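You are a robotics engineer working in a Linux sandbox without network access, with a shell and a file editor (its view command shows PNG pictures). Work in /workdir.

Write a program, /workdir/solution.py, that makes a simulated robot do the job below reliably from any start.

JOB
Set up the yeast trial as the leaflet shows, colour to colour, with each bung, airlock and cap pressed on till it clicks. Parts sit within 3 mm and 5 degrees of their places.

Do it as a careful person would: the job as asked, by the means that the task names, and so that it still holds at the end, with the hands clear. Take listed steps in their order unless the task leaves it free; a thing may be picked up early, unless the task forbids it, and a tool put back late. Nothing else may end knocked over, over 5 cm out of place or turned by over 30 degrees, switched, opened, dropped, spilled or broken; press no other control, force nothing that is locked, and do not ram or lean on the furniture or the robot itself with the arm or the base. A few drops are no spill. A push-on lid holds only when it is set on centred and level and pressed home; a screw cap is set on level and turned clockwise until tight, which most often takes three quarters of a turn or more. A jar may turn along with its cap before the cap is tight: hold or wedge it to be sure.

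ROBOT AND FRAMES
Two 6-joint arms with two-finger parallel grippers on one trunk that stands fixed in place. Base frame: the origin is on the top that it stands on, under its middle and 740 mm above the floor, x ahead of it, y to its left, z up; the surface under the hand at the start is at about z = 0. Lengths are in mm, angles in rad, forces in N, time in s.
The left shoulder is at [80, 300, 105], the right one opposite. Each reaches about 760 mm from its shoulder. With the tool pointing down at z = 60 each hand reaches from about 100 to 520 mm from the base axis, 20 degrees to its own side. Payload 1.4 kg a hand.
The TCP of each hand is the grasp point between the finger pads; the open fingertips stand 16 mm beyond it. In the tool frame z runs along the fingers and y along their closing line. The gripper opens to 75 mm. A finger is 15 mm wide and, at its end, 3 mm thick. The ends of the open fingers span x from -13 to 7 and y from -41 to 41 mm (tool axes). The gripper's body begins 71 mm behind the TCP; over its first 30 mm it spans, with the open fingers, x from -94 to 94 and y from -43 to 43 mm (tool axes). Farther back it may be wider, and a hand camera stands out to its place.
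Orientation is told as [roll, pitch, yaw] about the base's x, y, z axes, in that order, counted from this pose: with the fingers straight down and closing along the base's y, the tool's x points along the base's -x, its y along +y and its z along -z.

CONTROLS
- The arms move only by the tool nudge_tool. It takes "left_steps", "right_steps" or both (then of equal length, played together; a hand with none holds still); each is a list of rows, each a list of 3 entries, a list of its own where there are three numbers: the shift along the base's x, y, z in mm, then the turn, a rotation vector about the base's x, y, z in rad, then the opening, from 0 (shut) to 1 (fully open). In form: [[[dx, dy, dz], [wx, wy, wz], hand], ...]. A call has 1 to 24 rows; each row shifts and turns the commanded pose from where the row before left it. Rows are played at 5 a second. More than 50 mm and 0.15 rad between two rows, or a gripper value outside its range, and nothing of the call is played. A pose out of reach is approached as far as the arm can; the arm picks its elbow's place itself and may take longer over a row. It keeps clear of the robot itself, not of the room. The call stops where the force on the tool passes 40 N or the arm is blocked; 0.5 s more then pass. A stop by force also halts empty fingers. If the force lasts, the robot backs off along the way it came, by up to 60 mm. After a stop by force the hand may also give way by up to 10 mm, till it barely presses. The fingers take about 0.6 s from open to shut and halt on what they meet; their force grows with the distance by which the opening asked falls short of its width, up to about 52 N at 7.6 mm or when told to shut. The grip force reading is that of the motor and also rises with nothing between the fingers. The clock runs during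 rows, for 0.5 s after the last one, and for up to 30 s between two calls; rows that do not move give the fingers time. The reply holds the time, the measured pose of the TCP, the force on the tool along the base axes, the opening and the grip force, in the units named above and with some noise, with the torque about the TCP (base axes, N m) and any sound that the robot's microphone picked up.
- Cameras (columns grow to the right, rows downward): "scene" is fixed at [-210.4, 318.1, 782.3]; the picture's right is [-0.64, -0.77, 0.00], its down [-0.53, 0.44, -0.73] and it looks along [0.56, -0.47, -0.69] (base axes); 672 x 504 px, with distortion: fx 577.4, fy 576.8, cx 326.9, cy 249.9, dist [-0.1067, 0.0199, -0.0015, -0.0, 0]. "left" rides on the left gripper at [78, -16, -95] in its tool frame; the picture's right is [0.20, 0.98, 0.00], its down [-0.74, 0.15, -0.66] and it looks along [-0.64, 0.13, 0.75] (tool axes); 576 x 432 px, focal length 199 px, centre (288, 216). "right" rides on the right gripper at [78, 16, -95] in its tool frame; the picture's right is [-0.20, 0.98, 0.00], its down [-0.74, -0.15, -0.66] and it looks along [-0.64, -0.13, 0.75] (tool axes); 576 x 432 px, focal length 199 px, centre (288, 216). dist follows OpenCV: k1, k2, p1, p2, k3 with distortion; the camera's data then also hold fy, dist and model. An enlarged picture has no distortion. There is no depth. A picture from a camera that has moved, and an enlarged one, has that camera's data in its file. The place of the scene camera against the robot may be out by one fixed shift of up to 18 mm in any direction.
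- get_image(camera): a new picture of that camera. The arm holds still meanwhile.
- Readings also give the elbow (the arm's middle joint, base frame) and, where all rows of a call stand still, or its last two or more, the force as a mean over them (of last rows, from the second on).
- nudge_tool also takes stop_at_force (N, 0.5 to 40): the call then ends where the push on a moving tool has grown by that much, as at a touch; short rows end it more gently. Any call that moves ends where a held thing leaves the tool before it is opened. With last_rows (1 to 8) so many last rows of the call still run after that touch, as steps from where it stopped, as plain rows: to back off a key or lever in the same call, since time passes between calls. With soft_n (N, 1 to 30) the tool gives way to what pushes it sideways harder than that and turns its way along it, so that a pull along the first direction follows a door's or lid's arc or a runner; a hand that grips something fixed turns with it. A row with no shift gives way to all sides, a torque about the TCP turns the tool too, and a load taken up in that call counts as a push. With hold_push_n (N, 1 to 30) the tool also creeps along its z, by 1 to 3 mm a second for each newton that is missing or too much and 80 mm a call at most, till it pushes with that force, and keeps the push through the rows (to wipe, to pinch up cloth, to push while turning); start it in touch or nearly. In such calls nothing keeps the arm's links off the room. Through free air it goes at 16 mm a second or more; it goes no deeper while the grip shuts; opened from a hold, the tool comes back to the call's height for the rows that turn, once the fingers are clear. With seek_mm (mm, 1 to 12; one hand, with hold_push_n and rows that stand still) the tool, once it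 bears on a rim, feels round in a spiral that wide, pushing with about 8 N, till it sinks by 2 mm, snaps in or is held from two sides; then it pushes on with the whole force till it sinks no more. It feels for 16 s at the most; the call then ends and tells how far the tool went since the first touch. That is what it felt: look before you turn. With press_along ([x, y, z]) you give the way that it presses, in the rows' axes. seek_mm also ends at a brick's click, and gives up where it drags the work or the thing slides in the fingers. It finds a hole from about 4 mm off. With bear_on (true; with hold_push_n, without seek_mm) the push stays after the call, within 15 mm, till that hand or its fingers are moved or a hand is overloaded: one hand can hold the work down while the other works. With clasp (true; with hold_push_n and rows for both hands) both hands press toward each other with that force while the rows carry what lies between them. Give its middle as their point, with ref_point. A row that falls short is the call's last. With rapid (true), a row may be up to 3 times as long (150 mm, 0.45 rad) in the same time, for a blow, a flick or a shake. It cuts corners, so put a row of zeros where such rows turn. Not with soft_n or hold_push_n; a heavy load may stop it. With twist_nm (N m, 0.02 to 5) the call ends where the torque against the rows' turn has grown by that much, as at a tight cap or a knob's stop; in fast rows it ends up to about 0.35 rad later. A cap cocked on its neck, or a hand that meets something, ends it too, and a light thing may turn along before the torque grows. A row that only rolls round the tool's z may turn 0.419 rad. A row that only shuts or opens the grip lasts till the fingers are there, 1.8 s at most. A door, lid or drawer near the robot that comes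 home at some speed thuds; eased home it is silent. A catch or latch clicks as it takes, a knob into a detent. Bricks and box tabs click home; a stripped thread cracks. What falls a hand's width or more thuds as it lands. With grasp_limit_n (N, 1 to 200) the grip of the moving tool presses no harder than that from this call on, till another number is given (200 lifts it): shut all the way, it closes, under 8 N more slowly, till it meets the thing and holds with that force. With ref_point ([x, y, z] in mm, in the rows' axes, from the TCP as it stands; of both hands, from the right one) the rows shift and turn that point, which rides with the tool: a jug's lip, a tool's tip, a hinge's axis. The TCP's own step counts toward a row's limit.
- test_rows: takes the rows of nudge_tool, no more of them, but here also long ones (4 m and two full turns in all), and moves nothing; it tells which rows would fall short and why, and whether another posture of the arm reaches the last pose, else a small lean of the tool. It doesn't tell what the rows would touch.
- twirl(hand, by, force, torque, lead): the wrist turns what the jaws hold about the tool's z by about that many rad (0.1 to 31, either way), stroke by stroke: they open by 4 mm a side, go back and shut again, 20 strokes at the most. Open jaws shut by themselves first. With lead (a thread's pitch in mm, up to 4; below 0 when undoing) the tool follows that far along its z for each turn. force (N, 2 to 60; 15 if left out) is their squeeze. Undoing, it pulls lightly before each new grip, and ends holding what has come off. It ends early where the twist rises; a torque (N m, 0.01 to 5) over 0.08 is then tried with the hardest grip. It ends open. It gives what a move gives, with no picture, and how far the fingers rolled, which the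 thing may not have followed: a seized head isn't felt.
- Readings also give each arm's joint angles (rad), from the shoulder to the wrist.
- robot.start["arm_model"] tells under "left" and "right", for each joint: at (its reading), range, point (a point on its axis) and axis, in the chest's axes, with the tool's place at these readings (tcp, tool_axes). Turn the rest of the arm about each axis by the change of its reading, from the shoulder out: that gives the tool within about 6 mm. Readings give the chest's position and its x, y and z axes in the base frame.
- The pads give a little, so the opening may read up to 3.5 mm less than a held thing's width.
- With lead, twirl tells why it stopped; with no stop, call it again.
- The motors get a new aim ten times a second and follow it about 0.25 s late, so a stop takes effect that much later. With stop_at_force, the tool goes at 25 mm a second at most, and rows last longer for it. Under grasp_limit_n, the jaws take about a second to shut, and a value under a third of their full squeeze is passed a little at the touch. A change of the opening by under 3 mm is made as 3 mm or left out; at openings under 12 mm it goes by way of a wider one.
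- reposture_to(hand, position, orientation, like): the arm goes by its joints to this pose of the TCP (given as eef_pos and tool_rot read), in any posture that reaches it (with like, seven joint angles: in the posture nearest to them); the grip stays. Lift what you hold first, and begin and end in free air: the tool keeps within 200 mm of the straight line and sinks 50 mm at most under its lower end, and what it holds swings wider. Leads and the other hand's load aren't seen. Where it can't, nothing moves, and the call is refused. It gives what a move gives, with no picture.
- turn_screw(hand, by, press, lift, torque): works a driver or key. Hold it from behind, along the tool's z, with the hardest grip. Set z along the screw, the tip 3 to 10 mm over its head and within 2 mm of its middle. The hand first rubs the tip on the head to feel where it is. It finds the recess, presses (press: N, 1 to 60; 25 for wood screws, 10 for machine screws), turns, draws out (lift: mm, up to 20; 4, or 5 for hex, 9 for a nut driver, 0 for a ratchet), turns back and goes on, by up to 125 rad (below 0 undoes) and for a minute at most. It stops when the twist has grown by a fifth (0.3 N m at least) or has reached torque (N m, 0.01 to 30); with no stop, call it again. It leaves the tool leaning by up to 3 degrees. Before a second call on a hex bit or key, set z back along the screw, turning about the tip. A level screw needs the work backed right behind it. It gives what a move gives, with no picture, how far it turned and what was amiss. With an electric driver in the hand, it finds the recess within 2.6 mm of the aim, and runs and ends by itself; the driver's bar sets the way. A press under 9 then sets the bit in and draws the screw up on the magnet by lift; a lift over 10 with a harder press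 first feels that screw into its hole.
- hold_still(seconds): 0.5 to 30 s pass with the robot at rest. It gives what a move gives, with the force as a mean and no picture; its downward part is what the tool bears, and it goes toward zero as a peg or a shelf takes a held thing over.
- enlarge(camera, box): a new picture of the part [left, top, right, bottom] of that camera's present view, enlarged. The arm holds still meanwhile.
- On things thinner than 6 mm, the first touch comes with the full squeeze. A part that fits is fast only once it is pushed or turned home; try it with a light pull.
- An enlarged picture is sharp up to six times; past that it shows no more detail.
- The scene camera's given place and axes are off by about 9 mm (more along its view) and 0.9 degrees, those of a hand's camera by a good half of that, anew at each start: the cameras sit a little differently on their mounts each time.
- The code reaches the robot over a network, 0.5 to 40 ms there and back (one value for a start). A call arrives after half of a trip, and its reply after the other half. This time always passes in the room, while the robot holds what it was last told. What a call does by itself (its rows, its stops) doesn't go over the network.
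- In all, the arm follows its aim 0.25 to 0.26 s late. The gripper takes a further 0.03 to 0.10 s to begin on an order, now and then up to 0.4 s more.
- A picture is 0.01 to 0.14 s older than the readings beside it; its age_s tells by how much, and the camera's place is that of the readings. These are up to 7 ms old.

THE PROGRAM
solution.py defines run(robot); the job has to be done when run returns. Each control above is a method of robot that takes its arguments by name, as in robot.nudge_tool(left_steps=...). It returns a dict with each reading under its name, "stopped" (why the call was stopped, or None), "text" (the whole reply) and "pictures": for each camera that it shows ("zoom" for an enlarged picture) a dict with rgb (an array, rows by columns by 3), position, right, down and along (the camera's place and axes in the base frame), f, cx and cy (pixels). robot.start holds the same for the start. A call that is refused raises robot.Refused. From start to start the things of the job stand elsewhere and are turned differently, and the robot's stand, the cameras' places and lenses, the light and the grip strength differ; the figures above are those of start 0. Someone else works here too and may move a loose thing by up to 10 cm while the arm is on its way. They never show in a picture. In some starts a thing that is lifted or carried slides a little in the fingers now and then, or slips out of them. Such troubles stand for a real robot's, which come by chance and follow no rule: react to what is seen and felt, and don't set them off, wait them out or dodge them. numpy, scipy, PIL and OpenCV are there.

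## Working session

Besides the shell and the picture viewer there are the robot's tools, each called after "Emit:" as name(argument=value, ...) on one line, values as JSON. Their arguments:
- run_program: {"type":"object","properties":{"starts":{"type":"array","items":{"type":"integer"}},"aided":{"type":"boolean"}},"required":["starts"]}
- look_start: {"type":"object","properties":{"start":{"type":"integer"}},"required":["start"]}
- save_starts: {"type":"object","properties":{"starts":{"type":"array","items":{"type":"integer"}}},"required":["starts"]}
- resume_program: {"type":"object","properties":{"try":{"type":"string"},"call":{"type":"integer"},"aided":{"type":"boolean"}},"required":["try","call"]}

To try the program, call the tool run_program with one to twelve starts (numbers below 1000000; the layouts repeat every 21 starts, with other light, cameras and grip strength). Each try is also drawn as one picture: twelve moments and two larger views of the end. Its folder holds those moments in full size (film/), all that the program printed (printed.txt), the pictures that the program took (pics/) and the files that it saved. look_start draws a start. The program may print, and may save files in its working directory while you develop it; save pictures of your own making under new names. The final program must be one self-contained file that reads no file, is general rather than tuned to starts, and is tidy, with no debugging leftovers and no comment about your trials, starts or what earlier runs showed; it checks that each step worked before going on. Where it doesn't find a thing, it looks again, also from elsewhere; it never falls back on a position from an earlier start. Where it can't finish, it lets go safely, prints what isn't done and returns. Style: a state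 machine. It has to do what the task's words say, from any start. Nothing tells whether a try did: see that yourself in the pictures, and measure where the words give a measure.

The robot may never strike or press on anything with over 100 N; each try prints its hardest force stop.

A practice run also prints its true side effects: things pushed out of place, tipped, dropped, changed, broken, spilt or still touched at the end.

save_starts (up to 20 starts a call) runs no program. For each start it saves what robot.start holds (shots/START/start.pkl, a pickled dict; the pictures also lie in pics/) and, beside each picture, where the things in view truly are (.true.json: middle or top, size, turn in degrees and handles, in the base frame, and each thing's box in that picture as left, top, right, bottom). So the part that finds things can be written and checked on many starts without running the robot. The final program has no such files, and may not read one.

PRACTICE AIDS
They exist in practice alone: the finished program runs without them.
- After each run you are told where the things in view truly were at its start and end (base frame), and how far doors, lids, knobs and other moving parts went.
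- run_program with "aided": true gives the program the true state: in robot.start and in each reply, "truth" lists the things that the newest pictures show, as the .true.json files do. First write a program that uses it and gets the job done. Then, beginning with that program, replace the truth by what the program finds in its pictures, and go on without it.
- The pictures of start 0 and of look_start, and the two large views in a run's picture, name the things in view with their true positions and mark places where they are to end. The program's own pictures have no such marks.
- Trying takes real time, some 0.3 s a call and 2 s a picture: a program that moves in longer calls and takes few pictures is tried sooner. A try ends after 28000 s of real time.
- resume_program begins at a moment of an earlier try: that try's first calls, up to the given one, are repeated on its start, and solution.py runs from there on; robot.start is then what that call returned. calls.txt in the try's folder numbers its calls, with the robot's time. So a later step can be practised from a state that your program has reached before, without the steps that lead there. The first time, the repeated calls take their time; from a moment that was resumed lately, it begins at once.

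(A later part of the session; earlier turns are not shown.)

Emit:
resume_program(try="016_start1", call=234, aided=true)

```text
start 1: the program ran to its end; ended at 915 s after 381 calls; force stops 0; side effects: none; picture: runs/026_start1/film.png
truly, at the start (base frame, mm): red trial bottle middle [516.0, 386.0, 64.0], turned -146.0 degrees; yellow trial bottle middle [497.0, 33.0, 64.0], turned -107.0 degrees; blue trial bottle middle [170.0, 42.0, 64.0], turned 61.0 degrees; red bung middle [423.0, 197.0, 14.0], turned -18.0 degrees; red airlock middle [379.0, -209.0, 17.0], turned -94.0 degrees; red dust cap middle [217.0, -69.0, 8.0], turned 32.0 degrees; yellow bung middle [320.0, 320.0, 14.0], turned 117.0 degrees; yellow airlock middle [226.0, -321.0, 17.0], turned 173.0 degrees; yellow dust cap middle [492.0, -137.0, 8.0], turned -133.0 degrees; blue bung middle [241.0, 343.0, 14.0], turned 56.0 degrees; blue airlock middle [372.0, -285.0, 17.0], turned -60.0 degrees; blue dust cap middle [578.0, -441.0, 8.0], turned -72.0 degrees; airlock stand middle [450.0, -290.0, 14.0], turned -90.0 degrees; leaflet middle [650.0, -23.0, 133.0], turned -90.0 degrees
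truly, at the end (base frame, mm): red trial bottle middle [369.0, 96.0, 72.0], turned 113.0 degrees; yellow trial bottle middle [371.0, 1.0, 72.0], turned 159.0 degrees; blue trial bottle middle [371.0, -95.0, 72.0], turned 24.0 degrees; red bung middle [369.0, 96.0, 136.0], turned -67.0 degrees; red airlock middle [369.0, 96.0, 170.0], turned 46.0 degrees; red dust cap middle [369.0, 96.0, 211.0], turned 52.0 degrees; yellow bung middle [371.0, 1.0, 136.0], turned 69.0 degrees; yellow airlock middle [371.0, 1.0, 170.0], turned 178.0 degrees; yellow dust cap middle [492.0, -137.0, 8.0], turned -133.0 degrees; blue bung middle [371.0, -95.0, 136.0], turned -66.0 degrees; blue airlock middle [371.0, -95.0, 170.0], turned 2.0 degrees; blue dust cap middle [371.0, -95.0, 211.0], turned -21.0 degrees
home 10 snaps 8 troubles 1 calls 615 t 915.3
```

```bash
cd /workdir; ./lg 026 236 2000 'measure|settle| line |LINE_UP|INSERT|PUSH|RELEASE|CHECK|APPROACH|GRIP|CHOOSE|CARRY|LIFT|stance| in |grip' 200 | sed 's/T0://g; s/\.0,/,/g; s/\.0\]/]/g'
```

```text
[257 363s] PRESS yellow bung
[260 367s]    push 3 off [-0.  -0.2  0.8] [-0.2 -0.2 -0. ] F [ 0.7 -1.5  8.4] w 34.6 [367, 2, 147] tilt 3 yaw 119.0 [369, 2, 72] tilt 0 yaw -138.0
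[261 367s]    push 6 off [ 0.2 -0.2  1.1] [-0.2 -0.2 -0. ] F [-3.1  2.5  4.6] w 34.6 [367, 2, 147] tilt 3 yaw 119.0 [369, 2, 72] tilt 0 yaw -138.0
[262 368s]    push 9 off [ 0.5 -0.3  1.3] [-0.2 -0.2 -0. ] F [-3.9  1.3  6.6] w 34.6 [367, 2, 147] tilt 3 yaw 119.0 [369, 2, 72] tilt 0 yaw -138.0
[263 369s]    push 12 off [ 0.6 -0.3  1. ] [-0.3 -0.3 -0. ] F [-3.   1.4  9.5] w 34.6 [367, 2, 146] tilt 3 yaw 119.0 [369, 2, 72] tilt 0 yaw -138.0
[264 370s]    push 15 off [ 0.6 -0.6  0.9] [-0.1 -0.3  0. ] F [ 1.   0.  16.4] w 34.6 [367, 2, 146] tilt 2 yaw 119.0 [369, 2, 72] tilt 0 yaw -138.0
[265 371s]    push 18 off [ 1.6 -1.3 -0.6] [-0.2 -0.4 -0.1] F [ 1.3 -1.6 16.8] w 34.6 [368, 2, 144] tilt 1 yaw 119.0 [369, 2, 72] tilt 0 yaw -138.0
[266 371s]    push 21 off [ 2.  -1.5 -1.6] [-0.1 -0.4  0.1] F [-0.1  0.  17.7] w 34.6 [368, 2, 143] tilt 1 yaw 119.0 [369, 2, 72] tilt 0 yaw -138.0
[267 372s]    push 24 off [ 2.5 -1.6 -3. ] [-0.3 -0.7  0.3] F [ 0.9  0.  20.9] w 35.0 [368, 1, 142] tilt 6 yaw 120.0 [369, 2, 72] tilt 0 yaw -138.0
[268 373s]    push 27 off [ 3.7 -1.9 -4.9] [-0.3 -0.7  0.4] F [-0.9  0.7 23.5] w 34.6 [369, 1, 140] tilt 11 yaw 119.0 [369, 2, 72] tilt 0 yaw -138.0
[268 373s] TWIST yellow bung
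[269 374s]    push 4 off [ 4.  -3.8 -7.6] [-0.6 -0.6  0.4] F [ 2.9 -4.7  1.6] w 34.6 [369, 0, 140] tilt 12 yaw 120.0 [369, 2, 72] tilt 0 yaw -139.0
[270 375s]    push 4 off [ 3.6 -4.7 -8. ] [-1.  -0.5  1.6] F [ 1.4 -3.7  6.2] w 34.6 [369, 0, 140] tilt 11 yaw 106.0 [369, 1, 72] tilt 0 yaw -153.0
[271 376s]    push 4 off [ 2.7 -5.  -8. ] [-0.9 -0.5  1.9] F [-3.1  1.9 -0.4] w 34.6 [368, 0, 140] tilt 11 yaw 91.0 [369, 2, 72] tilt 0 yaw -169.0
[272 378s]    push 4 off [ 1.6 -5.6 -8.1] [-1.  -0.1  1.8] F [-3.9  1.1  0.6] w 34.6 [368, 0, 140] tilt 11 yaw 76.0 [369, 1, 72] tilt 0 yaw 176.0
[273 379s]    push 4 off [ 1.8 -5.4 -8.2] [-0.9 -0.5  1.6] F [-3.2  1.3  0.7] w 34.6 [370, 0, 140] tilt 12 yaw 61.0 [372, 2, 72] tilt 0 yaw 160.0
[273 379s] PRESS yellow bung
[274 380s]    push 3 off [ 1.6 -5.2 -8.1] [-1.  -0.5  1. ] F [ 1.3 -2.7  5.4] w 34.6 [370, 0, 140] tilt 11 yaw 60.0 [372, 2, 72] tilt 0 yaw 159.0
[275 380s]    push 6 off [ 1.5 -5.3 -8. ] [-1.1 -0.5  0.9] F [ 1.6 -2.6  9.8] w 34.6 [370, 0, 140] tilt 11 yaw 60.0 [372, 2, 72] tilt 0 yaw 159.0
[276 381s]    push 9 off [ 2.1 -5.8 -7.9] [-1.  -0.4  0.9] F [-2.6  1.4  6.2] w 34.6 [370, 0, 140] tilt 11 yaw 60.0 [372, 1, 72] tilt 0 yaw 159.0
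[277 382s]    push 12 off [ 2.2 -5.5 -7.8] [-1.  -0.5  0.8] F [-2.8 -0.9  9.7] w 34.6 [370, 0, 140] tilt 11 yaw 60.0 [372, 2, 72] tilt 0 yaw 159.0
[278 383s]    push 15 off [ 2.2 -5.3 -7.5] [-1.1 -0.3  0.9] F [-3.4 -0.4 11.5] w 34.6 [370, 0, 140] tilt 11 yaw 60.0 [372, 2, 72] tilt 0 yaw 159.0
[279 383s]    push 18 off [ 2.  -5.5 -7.4] [-1.1 -0.4  0.9] F [-0.2 -1.2 16.9] w 34.6 [370, 0, 140] tilt 11 yaw 60.0 [372, 2, 72] tilt 0 yaw 159.0
[280 384s]    push 21 off [ 2.3 -5.8 -7.5] [-1.2 -0.4  0.8] F [-2.9  0.7 18.5] w 34.6 [370, 0, 140] tilt 11 yaw 60.0 [372, 2, 72] tilt 0 yaw 159.0
[281 385s]    push 24 off [ 1.8 -6.4 -7.2] [-1.1 -0.3  0.7] F [-2.5  1.  22.1] w 34.6 [370, 0, 140] tilt 11 yaw 60.0 [372, 1, 72] tilt 0 yaw 159.0
[282 386s]    push 27 off [ 1.3 -5.9 -8. ] [-0.9  0.1  0.7] F [-2.7  1.7 23.7] w 34.6 [370, 0, 140] tilt 11 yaw 60.0 [372, 1, 72] tilt 0 yaw 159.0
[287 389s]    check [ 0.3 -0.4  4.2] 4.19 False False
[287 389s]    move yellow bung right refit 0.0 tilt 20.0 [ 42.3  26.3 -25.8  69.    7.1 -14. ]
[298 414s] PRESS yellow bung
[301 416s]    push 3 off [0.3 0.6 0.5] [ 0.1 -0.1  0. ] F [0.9 1.  7.1] w 36.8 [371, 1, 141] tilt 3 yaw 69.0 [371, 1, 72] tilt 0 yaw 159.0
[302 417s]    push 6 off [0.7 0.6 1. ] [ 0. -0. -0.] F [1.8 0.5 9.4] w 36.8 [371, 1, 141] tilt 2 yaw 69.0 [371, 1, 72] tilt 0 yaw 159.0
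[303 418s]    push 9 off [0.8 0.3 1.2] [ 0.1 -0.1 -0. ] F [-1.8 -2.9  6.5] w 36.8 [371, 1, 141] tilt 2 yaw 69.0 [371, 1, 72] tilt 0 yaw 159.0
[304 419s]    push 12 off [0.9 0.2 1.6] [ 0.1 -0.1 -0. ] F [ 0.7  0.8 12.9] w 36.8 [371, 1, 141] tilt 2 yaw 69.0 [371, 1, 72] tilt 0 yaw 159.0
[305 419s]    push 15 off [0.9 0.5 1.8] [ 0.2 -0.3  0. ] F [ 1.3  0.4 17.3] w 36.8 [371, 1, 141] tilt 2 yaw 69.0 [371, 1, 72] tilt 0 yaw 159.0
[306 420s]    push 18 off [1.3 0.3 2.1] [ 0.  -0.3  0. ] F [ 0.8  0.9 17.7] w 36.8 [371, 1, 141] tilt 2 yaw 69.0 [371, 1, 72] tilt 0 yaw 159.0
[307 421s]    push 21 off [1.6 0.6 2.1] [ 0.  -0.2 -0. ] F [-1.5 -0.4 18.1] w 36.8 [371, 1, 140] tilt 2 yaw 69.0 [371, 1, 72] tilt 0 yaw 159.0
[308 421s] SOUND heard: snap
[308 422s]    push 24 off [ 1.5  0.2 -0.1] [-0.4  0.3 -0.1] F [-0.9 -1.  18. ] w 36.8 [371, 2, 136] tilt 0 yaw 69.0 [371, 2, 72] tilt 0 yaw 159.0
[313 425s]    check [-0.1  0.2 -1.1] -1.14 True True
[313 425s]    move red bung left seat 2.93 tilt 20.0 [-13.3  21.4  10.4  46.6 -14.6  43.7]
[336 465s] PRESS red bung
[339 468s]    push 3 off [0.6 0.6 0.8] [-0.1 -0.1  0.1] F [-2.9  1.2  5.5] w 36.8 [367, 98, 146] tilt 1 yaw 10.0 [369, 96, 72] tilt 0 yaw 174.0
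[340 469s]    push 6 off [0.6 0.6 1.3] [-0.1 -0.2 -0.1] F [-2.5  2.7  6.6] w 36.8 [367, 98, 146] tilt 1 yaw 10.0 [369, 96, 72] tilt 0 yaw 174.0
[341 470s]    push 9 off [0.4 0.  1.6] [-0.1 -0.3 -0.1] F [-1.8  0.3  7.4] w 36.8 [367, 98, 146] tilt 1 yaw 10.0 [369, 96, 72] tilt 0 yaw 174.0
[342 470s]    push 12 off [ 1.2 -0.2  1.1] [ 0.   0.1 -0.2] F [-2.6  0.5 11.7] w 36.8 [367, 98, 145] tilt 0 yaw 10.0 [369, 96, 72] tilt 0 yaw 174.0
[343 471s]    push 15 off [ 1.9 -0.6 -0.9] [-0.1 -0.1 -0.2] F [-0.6 -0.3 11.3] w 36.8 [368, 98, 143] tilt 3 yaw 9.0 [369, 96, 72] tilt 0 yaw 174.0
[344 472s]    push 18 off [ 2.4 -1.5 -2.5] [-0.1 -0.2 -0.2] F [ 0.6 -0.3 15.8] w 36.8 [368, 97, 141] tilt 5 yaw 8.0 [369, 96, 72] tilt 0 yaw 174.0
[345 472s]    push 21 off [ 2.6 -1.7 -3.3] [-0.2 -0.3 -0.3] F [-1.6  0.5 17.4] w 36.8 [368, 97, 140] tilt 6 yaw 8.0 [369, 96, 72] tilt 0 yaw 174.0
[346 473s]    push 24 off [ 2.7 -1.3 -4. ] [-0.3 -0.3 -0.2] F [-1.3  2.2 20.9] w 36.8 [369, 97, 138] tilt 7 yaw 7.0 [369, 96, 72] tilt 0 yaw 174.0
[347 474s]    push 27 off [ 2.2 -0.5 -5.6] [-0.1 -0.  -0.1] F [-1.3 -0.4 22.6] w 36.8 [369, 97, 138] tilt 6 yaw 7.0 [369, 96, 72] tilt 0 yaw 174.0
[347 474s] TWIST red bung
[348 475s]    push 4 off [ 2.  -2.1 -6.8] [-0.2  0.1 -0.4] F [ 1.3 -1.5  0.7] w 36.8 [369, 97, 138] tilt 6 yaw 7.0 [369, 96, 72] tilt 0 yaw 175.0
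[349 476s]    push 4 off [ 4.4 -3.4 -7.5] [-0.8 -0.5  1.3] F [-2.7  1.   0.6] w 36.8 [371, 95, 138] tilt 4 yaw -6.0 [371, 95, 72] tilt 0 yaw 174.0
[350 478s]    push 4 off [ 5.  -3.2 -7.4] [-1.  -0.5  1.8] F [-2.4  1.4  2. ] w 36.8 [372, 95, 138] tilt 4 yaw -21.0 [372, 96, 72] tilt 0 yaw 159.0
[351 479s]    push 4 off [ 3.9 -4.1 -7.3] [-1.1 -0.4  1.7] F [-2.7  1.6  0.3] w 36.8 [372, 95, 138] tilt 4 yaw -36.0 [372, 96, 72] tilt 0 yaw 144.0
[352 480s]    push 4 off [ 3.5 -4.4 -7.3] [-0.9 -0.1  1.8] F [-2.5  1.2  1. ] w 36.8 [372, 94, 138] tilt 4 yaw -51.0 [372, 96, 72] tilt 1 yaw 129.0
[353 482s]    push 4 off [ 2.3 -3.4 -7.3] [-0.9 -0.1  1.6] F [-3.1  1.1  1.4] w 36.8 [371, 95, 138] tilt 4 yaw -66.0 [371, 96, 72] tilt 0 yaw 114.0
[353 482s] PRESS red bung
[354 482s]    push 3 off [ 2.1 -3.3 -7.5] [-0.8 -0.1  0.9] F [-2.9  1.1  1.6] w 36.8 [371, 95, 138] tilt 4 yaw -67.0 [371, 96, 72] tilt 0 yaw 113.0
[355 483s]    push 6 off [ 1.9 -3.8 -7.4] [-1.1 -0.1  0.6] F [-0.7  0.4  6.4] w 36.8 [371, 95, 138] tilt 4 yaw -67.0 [371, 96, 72] tilt 0 yaw 113.0
[356 484s]    push 9 off [ 1.8 -3.5 -7.5] [-1.2 -0.2  0.7] F [ 0.8 -0.2 11.5] w 36.8 [371, 95, 138] tilt 4 yaw -67.0 [371, 96, 72] tilt 0 yaw 113.0
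[357 485s]    push 12 off [ 2.1 -3.5 -7.5] [-1.1 -0.2  0.7] F [-3.2  1.5 10. ] w 36.8 [371, 95, 138] tilt 4 yaw -67.0 [371, 96, 72] tilt 0 yaw 113.0
[358 486s]    push 15 off [ 1.8 -3.8 -7.3] [-1.1 -0.3  0.5] F [ 1.3 -0.1 17.3] w 36.8 [371, 96, 138] tilt 4 yaw -67.0 [371, 96, 72] tilt 0 yaw 113.0
[359 486s]    push 18 off [ 2.1 -3.9 -7.2] [-1.1 -0.2  0.5] F [-2.8  0.8 17.6] w 36.8 [371, 96, 137] tilt 4 yaw -67.0 [371, 96, 72] tilt 0 yaw 113.0
[360 487s]    push 21 off [ 2.3 -4.1 -7.5] [-1.1 -0.2  0.6] F [-1.2  1.2 22.3] w 36.8 [371, 96, 137] tilt 4 yaw -67.0 [371, 96, 72] tilt 0 yaw 113.0
[361 488s]    push 24 off [ 1.3 -3.4 -8.3] [-0.9  0.2  0.5] F [-0.1  2.4 23.8] w 36.8 [371, 96, 137] tilt 3 yaw -67.0 [371, 96, 72] tilt 0 yaw 113.0
[362 488s] SOUND heard: snap
[362 488s]    push 27 off [ 1.4 -3.3 -9.7] [-0.9  0.3  0.5] F [-1.2  1.3 24.5] w 36.8 [371, 96, 137] tilt 2 yaw -67.0 [371, 96, 72] tilt 0 yaw 113.0
[367 491s]    check [ 0.4 -0.7 -0.3] -0.33 True True
[367 491s]    move blue bung left seat 3.39 tilt 30.0 [ -1.7 -17.4  51.7  53.8  29.7 -81.5]
[378 508s] SOUND heard: thud
[378 512s] TROUBLE the left arm was stopped on its way
[378 512s] RECOVER blue bung
[379 513s] SEARCH blue bung
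[388 537s] blue True []
[388 537s] blue False [('bung', 318, 224, 10, 1.0)]
[388 537s]    found blue bung [318.1 223.6  14. ] lean 178.3 [306, 224, 14] tilt 180 yaw -9.0
[388 537s]    move blue bung left leave 13.54 tilt -130.0 [  6.3   6.8  39.6  52.8 -48.3  98.3]
[400 563s] SET_DOWN blue bung
[406 569s]    move blue bung left seat 4.2 tilt 90.0 [  2.9   5.4  32.1  55.1   0.2 -58.1]
[428 607s] PRESS blue bung
[431 610s]    push 3 off [0.3 0.3 0.7] [-0.2 -0.1  0.2] F [-1.9  1.8  6.6] w 34.6 [371, -95, 146] tilt 3 yaw -67.0 [371, -95, 72] tilt 0 yaw 23.0
[432 611s]    push 6 off [0.7 0.5 0.3] [ 0.1 -0.2  0.2] F [-2.   1.2  5.7] w 34.6 [371, -95, 145] tilt 2 yaw -67.0 [371, -95, 72] tilt 0 yaw 23.0
[433 612s]    push 9 off [ 1.   0.6 -1.4] [ 0.6 -0.  -0.1] F [-0.4 -0.8 10.1] w 34.6 [370, -95, 142] tilt 2 yaw -67.0 [371, -95, 72] tilt 0 yaw 23.0
[434 612s]    push 12 off [ 1.1  0.2 -2.6] [ 1.   0.1 -0.2] F [-0.9  1.  13.7] w 34.6 [370, -95, 141] tilt 1 yaw -67.0 [371, -95, 72] tilt 0 yaw 23.0
[435 613s]    push 15 off [ 1.1  0.6 -3.3] [ 0.8 -0.1 -0.3] F [-1.6 -0.2 16.8] w 34.6 [370, -95, 141] tilt 2 yaw -67.0 [371, -95, 72] tilt 0 yaw 23.0
[436 614s]    push 18 off [ 1.4 -0.3 -3.4] [ 0.7 -0.1 -0.1] F [-3.7  2.8 19.6] w 34.6 [371, -95, 140] tilt 2 yaw -67.0 [371, -95, 72] tilt 0 yaw 23.0
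[437 615s]    push 21 off [ 1.  -0.2 -5.9] [ 1.3 -0.   0.2] F [-3.8  3.8 21.4] w 34.6 [371, -95, 140] tilt 1 yaw -66.0 [371, -96, 72] tilt 0 yaw 23.0
[438 615s] SOUND heard: snap
[438 616s]    push 24 off [ 0.9  0.4 -9.6] [1.9 0.1 0. ] F [-1.5  1.3 26.5] w 34.6 [371, -95, 136] tilt 0 yaw -67.0 [371, -95, 72] tilt 0 yaw 23.0
[443 619s]    check [0.7 0.7 0.2] 0.15 True True
[443 619s]    move yellow airlock right seat 3.54 tilt 90.0 [-7.6 -3.9 42.8 52.7 -0.3  2.5]
[464 657s] PRESS yellow airlock
[466 659s]    push 3 off [ 0.5 -0.1  0.7] [ 0.2 -0.3 -0.1] F [ 0.3 -0.1  3.9] w 32.9 [370, 1, 171] tilt 1 yaw 178.0 [371, 1, 136] tilt 0 yaw 69.0
[467 660s]    push 6 off [0.5 0.5 1.7] [ 0.3 -0.3  0. ] F [ 0.6 -0.7  6.1] w 32.9 [370, 1, 171] tilt 1 yaw 178.0 [371, 1, 136] tilt 0 yaw 69.0
[468 661s]    push 9 off [0.5 0.9 1.8] [ 0.3 -0.4  0.1] F [ 0.2 -1.6  7.9] w 32.9 [370, 1, 171] tilt 1 yaw 178.0 [371, 1, 136] tilt 0 yaw 69.0
[469 662s]    push 12 off [0.7 0.8 1.8] [ 0.  -0.2  0.1] F [ 1.8 -1.  11.2] w 32.9 [370, 1, 171] tilt 1 yaw 178.0 [371, 1, 136] tilt 0 yaw 69.0
[470 662s]    push 15 off [0.6 1.2 2.3] [-0.2 -0.2  0.2] F [ 2.9  0.2 14.1] w 32.9 [370, 1, 171] tilt 1 yaw 178.0 [371, 1, 136] tilt 0 yaw 69.0
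[471 662s] SOUND heard: snap
[471 663s]    push 18 off [0.7 1.5 3.4] [ 0.  -0.2  0.1] F [ 2.4 -1.9 17.4] w 32.9 [370, 2, 170] tilt 1 yaw 178.0 [371, 1, 136] tilt 0 yaw 69.0
[476 666s]    check [ 4.8 -1.8  2.7] inf True False
[476 666s]    move blue airlock right seat 5.86 tilt -50.0 [ -7.8  -8.1  52.4  13.6  23.2 -28.3]
[496 708s] PRESS blue airlock
[498 710s]    push 3 off [ 0.5 -0.6 -1.3] [-0.1 -0.3 -0.2] F [-0.1 -2.5  0.7] w 32.5 [370, -95, 171] tilt 1 yaw 2.0 [371, -95, 136] tilt 0 yaw -67.0
[499 711s]    push 6 off [ 0.5 -1.2 -1.2] [ 0.1 -0.8  0.1] F [-0.5  1.7  7.6] w 32.5 [370, -95, 171] tilt 2 yaw 2.0 [371, -96, 136] tilt 0 yaw -67.0
[500 711s]    push 9 off [ 0.5 -1.2 -0.6] [-0. -1.  0.] F [-0.3  0.4  8.9] w 32.5 [370, -95, 171] tilt 2 yaw 2.0 [371, -96, 136] tilt 0 yaw -67.0
[501 712s]    push 12 off [ 0.8 -0.9  0.3] [-0.2 -1.2 -0. ] F [ 0.  -0.4 11.4] w 32.5 [370, -95, 171] tilt 2 yaw 2.0 [371, -95, 136] tilt 0 yaw -67.0
[502 713s]    push 15 off [ 0.8 -0.5  1. ] [-0.3 -1.2  0.1] F [ 0.7 -2.9 10.7] w 32.5 [370, -95, 171] tilt 2 yaw 2.0 [371, -95, 136] tilt 0 yaw -67.0
[503 714s]    push 18 off [ 1.5 -1.   2. ] [-0.3 -1.2 -0.1] F [ 0.1 -3.1 13.9] w 32.5 [370, -95, 171] tilt 1 yaw 2.0 [371, -95, 136] tilt 0 yaw -67.0
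[504 714s] SOUND heard: snap
[504 714s]    push 21 off [ 1.4 -0.8  2.5] [-0.5 -1.2 -0.1] F [ 0.7 -2.5 17. ] w 32.5 [370, -95, 170] tilt 1 yaw 2.0 [371, -95, 136] tilt 0 yaw -67.0
[509 718s]    check [-0.5  0.2 -0.1] -0.13 True True
[509 718s]    move red airlock right seat 6.69 tilt -50.0 [ 22.4  -6.1  51.5   8.7 -15.9  22.8]
[531 766s] PRESS red airlock
[533 767s]    push 3 off [ 0.6 -0.7  0.9] [ 0.3 -0.5 -0. ] F [0.1 2.1 5. ] w 32.5 [371, 96, 172] tilt 1 yaw 46.0 [371, 96, 136] tilt 1 yaw -67.0
[534 768s]    push 6 off [ 0.5 -0.5  1.3] [ 0.5 -0.2 -0.1] F [-0.6 -2.5  2.7] w 32.5 [371, 96, 172] tilt 1 yaw 46.0 [371, 96, 136] tilt 1 yaw -67.0
[535 769s]    push 9 off [ 0.7 -0.3  2.1] [ 0.6 -0.1 -0. ] F [ 0.3 -3.8  5.4] w 32.5 [371, 96, 171] tilt 1 yaw 46.0 [371, 96, 136] tilt 1 yaw -67.0
[536 769s]    push 12 off [ 0.5 -0.5  2.8] [ 0.5 -0.3 -0. ] F [ 0.2  1.  11.2] w 32.5 [371, 96, 171] tilt 1 yaw 46.0 [371, 96, 136] tilt 1 yaw -67.0
[537 770s]    push 15 off [ 0.9 -0.6  3.6] [ 0.3 -0.5 -0.1] F [ 0.   0.8 13.1] w 32.5 [371, 96, 171] tilt 1 yaw 46.0 [371, 96, 136] tilt 1 yaw -67.0
[538 771s]    push 18 off [ 1.1 -0.5  4.1] [-0.  -0.6 -0.2] F [ 0.5 -2.6 13.7] w 32.5 [371, 96, 171] tilt 1 yaw 46.0 [371, 96, 136] tilt 0 yaw -67.0
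[539 771s] SOUND heard: snap
[539 772s]    push 21 off [ 0.8 -1.3  4.2] [-0.2 -0.7 -0.2] F [ 2.1  1.7 18.5] w 32.5 [371, 96, 170] tilt 1 yaw 46.0 [371, 96, 136] tilt 0 yaw -67.0
[544 775s]    check [-0.5 -0.6  2.1] 2.14 True True
[544 775s]    move red cap left seat 3.2 tilt 30.0 [-67.6  15.6  23.1  24.3   8.1 -16.8]
[567 830s] PRESS red cap
[570 833s]    push 3 off [ 0.1  0.  -0.5] [-0.1 -0.  -0.1] F [ 2.1 -1.8  4.2] w 39.9 [371, 97, 212] tilt 0 yaw 52.0 [371, 96, 170] tilt 0 yaw 46.0
[571 834s]    push 6 off [ 0.9  0.6 -0.5] [-0.1 -0.   0. ] F [-1.3  0.8  3. ] w 39.9 [371, 97, 212] tilt 0 yaw 52.0 [371, 96, 170] tilt 0 yaw 46.0
[572 834s]    push 9 off [ 1.   0.7 -0.2] [-0.1 -0.   0. ] F [-0.7 -0.7  7.2] w 39.9 [371, 97, 212] tilt 0 yaw 52.0 [371, 96, 170] tilt 0 yaw 46.0
[573 835s]    push 12 off [ 0.5  0.  -0.2] [-0.2 -0.3 -0.1] F [ 1.2 -1.2 11.3] w 39.9 [371, 97, 212] tilt 0 yaw 52.0 [371, 96, 170] tilt 0 yaw 46.0
[574 835s] SOUND heard: snap
[574 836s]    push 15 off [ 0.6  0.1 -0.2] [-0.1 -0.  -0.1] F [ 0.2 -1.   8.5] w 39.9 [371, 97, 212] tilt 0 yaw 52.0 [371, 96, 170] tilt 0 yaw 46.0
[579 840s]    check [ 0.8 -0.2 -1.9] -1.88 True True
[579 840s]    move blue cap right seat 3.27 tilt 30.0 [-14.6  44.9 -21.9  38.   -3.    7.1]
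[603 891s] PRESS blue cap
[606 894s]    push 3 off [ 0.4 -0.6 -0.2] [ 0.1 -0.1 -0. ] F [1.4 1.4 4.1] w 39.9 [370, -95, 213] tilt 2 yaw -21.0 [371, -95, 170] tilt 0 yaw 2.0
[607 894s]    push 6 off [ 0.6 -0.2 -0.3] [ 0.1 -0.2 -0. ] F [0.7 1.4 3.9] w 39.9 [370, -95, 212] tilt 2 yaw -21.0 [371, -95, 170] tilt 0 yaw 2.0
[608 895s]    push 9 off [ 0.7  0.1 -0.1] [ 0.2 -0.4  0.1] F [ 1.2  0.  10.1] w 39.9 [371, -95, 212] tilt 2 yaw -21.0 [371, -95, 170] tilt 0 yaw 2.0
[609 895s] SOUND heard: snap
[609 896s]    push 12 off [ 1.  -0.1 -0.8] [ 0.2 -0.3  0.1] F [-0.1 -0.3  8.5] w 39.9 [371, -95, 211] tilt 1 yaw -21.0 [371, -95, 170] tilt 0 yaw 2.0
[614 899s]    check [ 0.4  0.3 -1.7] -1.73 True True
[614 899s] FINISH blue cap
```

```bash
cd /workdir && ls && wc -l m/*.py && cat m/k_job.py
```

```text
build.py
fit2.py
fit3.py
fitm.py
fm.py
geo.py
geo2.py
kin0.py
lg
lib.py
m
mont.py
ovl.py
pics
py
resume.txt
runs
sfm.py
sfm2.py
shots
solution.py
src
start0
tmp
x
   99 m/a_head.py
  192 m/b_arm.py
  144 m/c_things.py
  171 m/d_view.py
  112 m/da_wire.py
  148 m/e_calib.py
  196 m/f_find.py
  141 m/g_plan.py
  163 m/h_robot.py
   78 m/i_survey.py
  161 m/j_grasp.py
  385 m/k_job.py
 1990 total


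# ---------------------------------------------------------------- the job

# How far a part may be from where it is expected: along, and about, the base's or the tool's axes.
AT_REST = np.array([5, 5, 2, 1.5 * DEG, 1.5 * DEG, 6 * DEG])
IN_HAND = np.array([4, 1.2, 4, 1.5 * DEG, 8 * DEG, 1.5 * DEG])
IN_STACK = np.array([3, 3, 2, 0.4 * DEG, 0.4 * DEG, 0])
JUST_SET = np.array([3, 3, 4, 4 * DEG, 4 * DEG, 0])
RACK_SPREAD = np.array([3, 3, 1, 0, 0, 0.5 * DEG])
FOUND = 0.3  # the share of its edges that shows a thing to be there
TRIES = 9    # for each part


class State(Enum):
    SURVEY = auto()
    CHOOSE = auto()
    APPROACH = auto()
    GRIP = auto()
    LIFT = auto()
    LOOSEN = auto()
    CARRY = auto()
    LINE_UP = auto()
    INSERT = auto()
    PRESS = auto()
    TWIST = auto()
    SET_DOWN = auto()
    RELEASE = auto()
    CHECK = auto()
    SEARCH = auto()
    RECOVER = auto()
    FINISH = auto()
    DONE = auto()


class Job:
    """The state machine. Each state is the method of its name, and gives the next state."""

    def __init__(self, robot):
        self.rig = Rig(robot)
        self.world = self.rig.world
        self.arm = self.rig.arms[0]
        self.part = self.move = self.target = self.hold = self.lag = None
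        self.snaps = 0  # how many had been heard when the part came to its seat
        self.tries, self.last_seen = Counter(), {}

    def run(self):
        state = State.SURVEY
        while state is not State.DONE:
            log(state.name, self.part or '')  # DEV
            try:
                state = getattr(self, state.name.lower())()
            except Trouble as trouble:
                log('TROUBLE', trouble)  # DEV
                self.tries['troubles'] += 1
                if state is State.FINISH:
                    state = State.DONE
                elif state is State.SURVEY or self.tries['troubles'] > 25:
                    state = State.FINISH
                else:
                    state = State.RECOVER

    # ------------------------------------------------------------ helpers

    def support(self, part):
        """The thing that a part goes into or onto."""
        below = KINDS.index(part.kind) - 1
        return self.world.things.get('cork rack' if below < 0 else f'{part.colour} {KINDS[below]}')

    def seat(self, part):
        """The pose that a part has when it is home."""
        support = self.support(part)
        if part.kind == 'bottle':
            return support.pose @ self.world.wells[part.colour]
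        return support.pose @ shift(0, 0, support.shape.height - part.shape.sinks)

    def gap(self, part):
        """How far a part that is on its seat is from home; infinite if it is not on its seat."""
        off = inverse(self.seat(part)) @ part.pose
        on_seat = length(off[:2, 3]) < 4.5 and lean(off) < 12 * DEG
        return off[2, 3] if on_seat and off[2, 3] < part.shape.catch + 5 else np.inf

    def snapped(self):
        return self.rig.snaps > self.snaps

    def measure(self, thing, spread, axes=np.eye(3)):
        """Looks closely at a thing and corrects its pose. Tells whether it was seen."""
        blockers = [part for part in self.world.parts()
                    if part is not thing and length(part.middle - thing.middle) < 150]
        if thing.kind == 'rack':
            view = self.rig.look(self.arm)
            pose, score = fit(thing, [view], RACK_SPREAD, SEARCH[3:])
        else:
            view = self.rig.zoom(self.arm, apply(thing.pose, rings(*sum(thing.shape.profile, []))))
            pose, score = align(thing, view, spread, axes, blockers) if view else (thing.pose, 0.0)
        shot('m', thing, view, pose, score, blockers)  # DEV
        log('   measure', thing, score, view and thing.kind != 'rack' and coloured_share(thing, pose, view, blockers), ctr(thing, pose), 'd', difference(thing.pose, pose)[:3], tr(thing))  # DEV
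        seen = score > FOUND and (not thing.shape.soft or coloured_share(thing, pose, view, blockers) > 0.45)
        if seen:
            thing.pose = pose
        return seen

    def holding(self):
        return -12 < self.arm.width - self.part.shape.width < 4

    def check_grasp(self):
        """Makes sure that the part is in the hand, and sees how it lies there."""
        arm, part = self.arm, self.part
        if not self.holding():
            raise Trouble(f'the {part} is not between the fingers')
        self.measure(part, IN_HAND, arm.tool()[:3, :3])
        arm.grasp = inverse(part.pose) @ arm.tool()

    def sight(self):
        """Looks at the support, and aims at the seat anew."""
        self.measure(self.support(self.part), IN_STACK)
        self.target = respun(self.seat(self.part), self.part.pose)
        log('   line', self.part.pose[:3, 3] - self.target[:3, 3], lean(inverse(self.target) @ self.part.pose) / DEG, tr(self.part), tr(self.support(self.part)))  # DEV

    def misalignment(self):
        """How far the held part is off its seat's axis, with two degrees counted as a millimetre."""
        off = inverse(self.target) @ self.part.pose
        return max(length(off[:2, 3]), lean(off) / (2 * DEG))

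    def over_target(self, height):
        return self.target @ shift(0, 0, height)

    def sink_to(self, height):
        """Lowers the held part along its seat's axis. Tells how far it stays above this height."""
        def excess():
            return self.part.pose[2, 3] - self.over_target(height)[2, 3]

        free = self.rig.creep(self.arm, -max(excess(), 0) * self.target[:3, 2])
        miss = difference(self.over_target(height), self.part.pose)  # DEV
        log('   in', height, miss[:3], miss[3:] / DEG, 'F', self.arm.force, 'w', self.arm.width, tr(self.part), tr(self.support(self.part)))  # DEV
        return excess() if free else np.inf

    def press_on(self, tools, push):
        """Pushes the held part down. Tells whether it is still to be pressed."""
        free = self.rig.bear(self.arm, tools, push, self.lag)
        off = difference(tools[-1], self.arm.tool())  # DEV
        log('   push', push, 'off', off[:3], off[3:] / DEG, 'F', self.arm.force, 'w', self.arm.width, tr(self.part), tr(self.support(self.part)))  # DEV
        return free and not self.snapped() and self.part.pose[2, 3] > self.target[2, 3] - 8

    def withdraw(self):
        """Takes the hand straight away from where it is. Tells whether nothing held it up."""
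        arm = self.arm
        way, _ = self.world.way_out(arm, arm.tool(), arm.width, self.world.obstacles(arm),
                                    arm.held and (arm.held, arm.grasp))
        postures = arm.solve(np.array([shift(step * way) @ arm.tool()
                                       for step in np.linspace(0.2, 1, 5) * STAND_OFF]))
        postures = postures[leeway(postures) > -DEG]
        return not len(postures) or self.rig.follow(arm, postures)

    def lose(self, part):
        self.last_seen[str(part)] = part.middle * (1, 1, 0)
        self.world.things.pop(str(part), None)

    def plan(self, part):
        """The next move for a part whose support is home."""
        planner = plan_move if np.isinf(self.gap(part)) else plan_refit
        return planner(self.world, part, self.seat(part))

    # ------------------------------------------------------------ states

    def survey(self):
        Survey(self.rig).run()
        save_state(self, 'state.pkl')  # DEV
        for thing in self.world.things.values(): log(thing, ctr(thing), tr(thing))  # DEV
        return State.CHOOSE

    def choose(self):
        """Picks the next move, keeping to the leaflet's order of the kinds of parts."""
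        world = self.world
        save_state(self, f'state{LOG[1]}.pkl')  # DEV
        if any(self.tries[f'{colour} {kind}'] < TRIES for kind, colour in world.missing()):
            return State.SEARCH
        world.doubt = 0
        for kind in KINDS:
            due = [part for part in world.parts() if part.kind == kind and not part.home
                   and self.tries[str(part)] < TRIES and self.support(part)
                   and (kind == 'bottle' or self.support(part).home)]
            self.move = cheapest(map(self.plan, due))
            if self.move:
                self.part, self.arm, self.snaps = self.move.part, self.move.take.arm, self.rig.snaps
                self.tries[str(self.part)] += 1
                self.tries[f'refit {self.part}'] += self.move.role == 'refit'
                self.tries['line-ups'] = self.tries['twists'] = 0
                grasp = inverse(self.part.pose) @ self.move.take.tool  # DEV
                log('   move', self.part, self.arm.name, self.move.role, self.move.cost, 'tilt', np.arctan2(length(grasp[:2, 2]) * np.sign(grasp[2, 0] * -1), -grasp[2, 2]) / DEG, self.arm.solve(self.move.take.tool) / DEG)  # DEV
                return State.APPROACH
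        return State.FINISH

    def approach(self):
        """Brings the hand near to the part, and sees from there where exactly it is."""
        rig, arm, part, take, role = self.rig, self.arm, self.part, self.move.take, self.move.role
        rig.park(self.world.other(arm))
        arm.opening = part.shape.width + (NARROW_GAP if role == 'refit' else WIDE_GAP)
        rig.travel(arm, arm.solve(shift(STAND_OFF * take.way) @ take.tool))
        grasp = inverse(part.pose) @ take.tool
        for share in (0.9, 0.45):
            rig.glide(arm, shift(share * STAND_OFF * take.way) @ part.pose @ grasp)
            if not self.measure(part, JUST_SET if role == 'refit' else AT_REST):
                self.lose(part)
                raise Trouble(f'the {part} is not where it was')
        take.tool = part.pose @ grasp
        return State.GRIP

    def grip(self):
        rig, arm, part = self.rig, self.arm, self.part
        rig.settle(arm, self.move.take.tool, self.move.take.way)
        rig.set_fingers(arm, 0, grasp_limit_n=part.shape.squeeze)
        log('   grip', arm.width, rig.reply[arm.name + '_gripper_force'], arm.force)  # DEV
        if not self.holding():
            raise Trouble(f'the fingers missed the {part}')
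        arm.held, arm.grasp = part, inverse(part.pose) @ arm.tool()
        if self.move.role != 'refit':
            return State.LIFT
        self.target = respun(self.seat(part), part.pose)
        return State.PRESS if self.tries[f'refit {part}'] % 3 else State.LOOSEN

    def lift(self):
        if not self.withdraw():
            raise Trouble(f'the {self.part} did not come away')
        self.check_grasp()
        return State.CARRY

    def loosen(self):
        """Draws a part that has not snapped off its seat, unless the support rises with it."""
        rig, arm, part, support = self.rig, self.arm, self.part, self.support(self.part)
        start, standing = arm.tool(), support.pose
        rig.glide(arm, shift(12 * UP) @ start, 3)
        rise = arm.tool()[2, 3] - start[2, 3]
        support.pose = shift(rise / 2 * UP) @ standing
        seen = self.measure(support, JUST_SET + (0, 0, 2, 0, 0, 0))
        stayed, support.pose = support.pose[2, 3] - standing[2, 3] < rise / 2, standing
        if seen and stayed:
            rig.glide(arm, self.over_target(part.shape.sinks + HOVER + 6) @ arm.grasp, 4)
            return State.LINE_UP
        rig.glide(arm, start, 3)
        return State.PRESS

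    def carry(self):
        arm, part, move = self.arm, self.part, self.move
        stance = Stances(self.world, arm, part, move.goal, move.role, arm.grasp[None]).cheapest()
        if stance is None:
            raise Trouble(f'the {part} cannot be put there the way it is held')
        self.target = stance.tool @ inverse(arm.grasp)
        rise = HOVER + STROKE + part.shape.sinks * (move.role == 'seat')
        log('   stance', stance.cost, arm.solve(stance.tool) / DEG)  # DEV
        self.rig.travel(arm, arm.solve(shift(rise * UP) @ stance.tool))
        return State.LINE_UP if move.role == 'seat' else State.SET_DOWN

    def line_up(self):
        """Brings the part's lower end just over its seat, and looks after each stroke."""
        rig, arm, sinks = self.rig, self.arm, self.part.shape.sinks
        self.tries['line-ups'] += 1
        self.check_grasp()
        rig.glide(arm, self.over_target(sinks + HOVER + STROKE / 2) @ arm.grasp, 4)
        for k, gain in enumerate((1, 1, 1, 0.6, 0.6, 0.6, 0.6, 0.6, 0.6)):
            rig.stroke(arm, self.over_target(sinks + (HOVER / 2 if k else HOVER)), gain=gain)
            self.sight()
            if k and self.misalignment() < 0.7 + 0.15 * k:
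                self.check_grasp()
                if self.misalignment() < 1.0 + 0.15 * k:
                    return State.INSERT
        raise Trouble(f'the {self.part} cannot be lined up')

    def insert(self):
        shape = self.part.shape
        self.snaps = self.rig.snaps
        if self.sink_to(shape.catch + 3) < 4:
            return State.PRESS
        if self.tries['line-ups'] < 3:
            self.rig.glide(self.arm, self.over_target(shape.sinks + HOVER + 6) @ self.arm.grasp, 4)
            return State.LINE_UP
        raise Trouble(f'the {self.part} does not go in')

    def press(self):
        """Takes the held part the last of its way, and pushes harder and harder till it snaps."""
        arm, shape = self.arm, self.part.shape
        if not self.tries['twists']:
            if shape.force > shape.squeeze:
                self.rig.set_fingers(arm, 0, grasp_limit_n=shape.force)
            self.lag = arm.lag()
            self.sink_to(shape.catch / 2)
            self.hold = arm.tool()
        for push in np.arange(3, shape.force + 1, 3):
            if not self.press_on([self.hold], push):
                return State.RELEASE
        return State.TWIST if shape.twist and not self.tries['twists'] else State.RELEASE

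    def twist(self):
        """Turns the part in its seat, under a light push, till it snaps."""
        arm, part, axis = self.arm, self.part, shift(self.target[:3, 3])
        self.tries['twists'] += 1
        self.press_on([self.hold], 4)
        solids = self.world.obstacles(arm, [self.support(part)])
        for _ in range(round(part.shape.twist / (15 * DEG))):
            tools = axis @ turn(2, np.linspace(0, -15 * DEG, 5)[1:]) @ inverse(axis) @ self.hold
            postures = arm.solve(tools)
            if (leeway(postures).min() < 0.03
                    or self.world.clearance(arm, postures, arm.width, solids).min() < 3):
                break
            self.hold = tools[-1]
            if not self.press_on(tools, 4):
                return State.RELEASE
        return State.PRESS

    def set_down(self):
        self.check_grasp()
        self.rig.glide(self.arm, shift(HOVER * UP) @ self.target @ self.arm.grasp, 4)
        self.rig.creep(self.arm, self.target[:3, 3] - self.part.pose[:3, 3] - UP)
        return State.RELEASE

    def release(self):
        rig, arm, part = self.rig, self.arm, self.part
        if arm.push:
            rig.bear(arm, [arm.tool()], 0, self.lag)
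        arm.held = None
        rig.set_fingers(arm, part.shape.width + NARROW_GAP)
        short = self.move.role != 'leave' and not self.snapped()
        part.pose = self.over_target(short * part.shape.catch / 2)
        self.withdraw()
        return State.CHECK

    def check(self):
        """Sees whether the part lies where it was put, and whether it is home."""
        part, seating = self.part, self.move.role != 'leave'
        seen = self.measure(part, JUST_SET if seating else AT_REST)
        if seating:
            self.measure(self.support(part), IN_STACK)
            part.home = self.gap(part) < 4 and (self.snapped() if part.shape.catch else seen)
            log('   check', (inverse(self.seat(part)) @ part.pose)[:3, 3], self.gap(part), self.snapped(), part.home)  # DEV
        if not seen and not part.home:
            self.lose(part)
        return State.CHOOSE

    def recover(self):
        """Frees the hand after trouble: it puts down what it still holds, or opens, and rises."""
        rig, arm, part, world = self.rig, self.arm, self.part, self.world
        if arm.push:
            return State.RELEASE
        if arm.held and self.holding():
            self.withdraw()
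            self.check_grasp()
            for pose in resting_places(world, part, lean(part.pose) > 45 * DEG or part.kind == 'airlock'):
                if Stances(world, arm, part, pose, 'leave', arm.grasp[None]).cheapest():
                    self.move = replace(self.move, goal=pose, role='leave')
                    return State.CARRY
            return State.FINISH
        if arm.opening == 0:
            arm.held = None
            self.lose(part)
            rig.set_fingers(arm, part.shape.width + WIDE_GAP)
        for _ in range(3):
            if arm.tool()[2, 3] < 150:
                self.withdraw()
        return State.CHOOSE

    def search(self):
        """Looks for a missing part, in widening circles round the place where it was last seen."""
        rig, world = self.rig, self.world
        kind, colour = min(world.missing(), key=lambda each: self.tries[f'{each[1]} {each[0]}'])
        name, views = f'{colour} {kind}', []
        world.doubt = world.missing_height()
        table = table_grid(40).reshape(-1, 3)
        away = length(table - self.last_seen.get(name, np.zeros(3)))
        for radius, count in ((110, 3), (300, 5), (2000, 10)):
            targets = table[away < radius]
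            for arm in world.arms:
                own = targets[targets[:, 1] * arm.side > 0]
                if len(own) >= len(targets) / 3:
                    views += rig.tour(arm, own, count, 220)
            for part in find_parts(views, colour, [kind], world.things.values()):
                world.things[name] = part
                log('   found', part, ctr(part), tr(part))  # DEV
                return State.CHOOSE
        self.tries[name] += TRIES // 2 + 1
        return State.CHOOSE

    def finish(self):
        for arm in self.world.arms:
            self.rig.park(arm)
        return State.DONE
```

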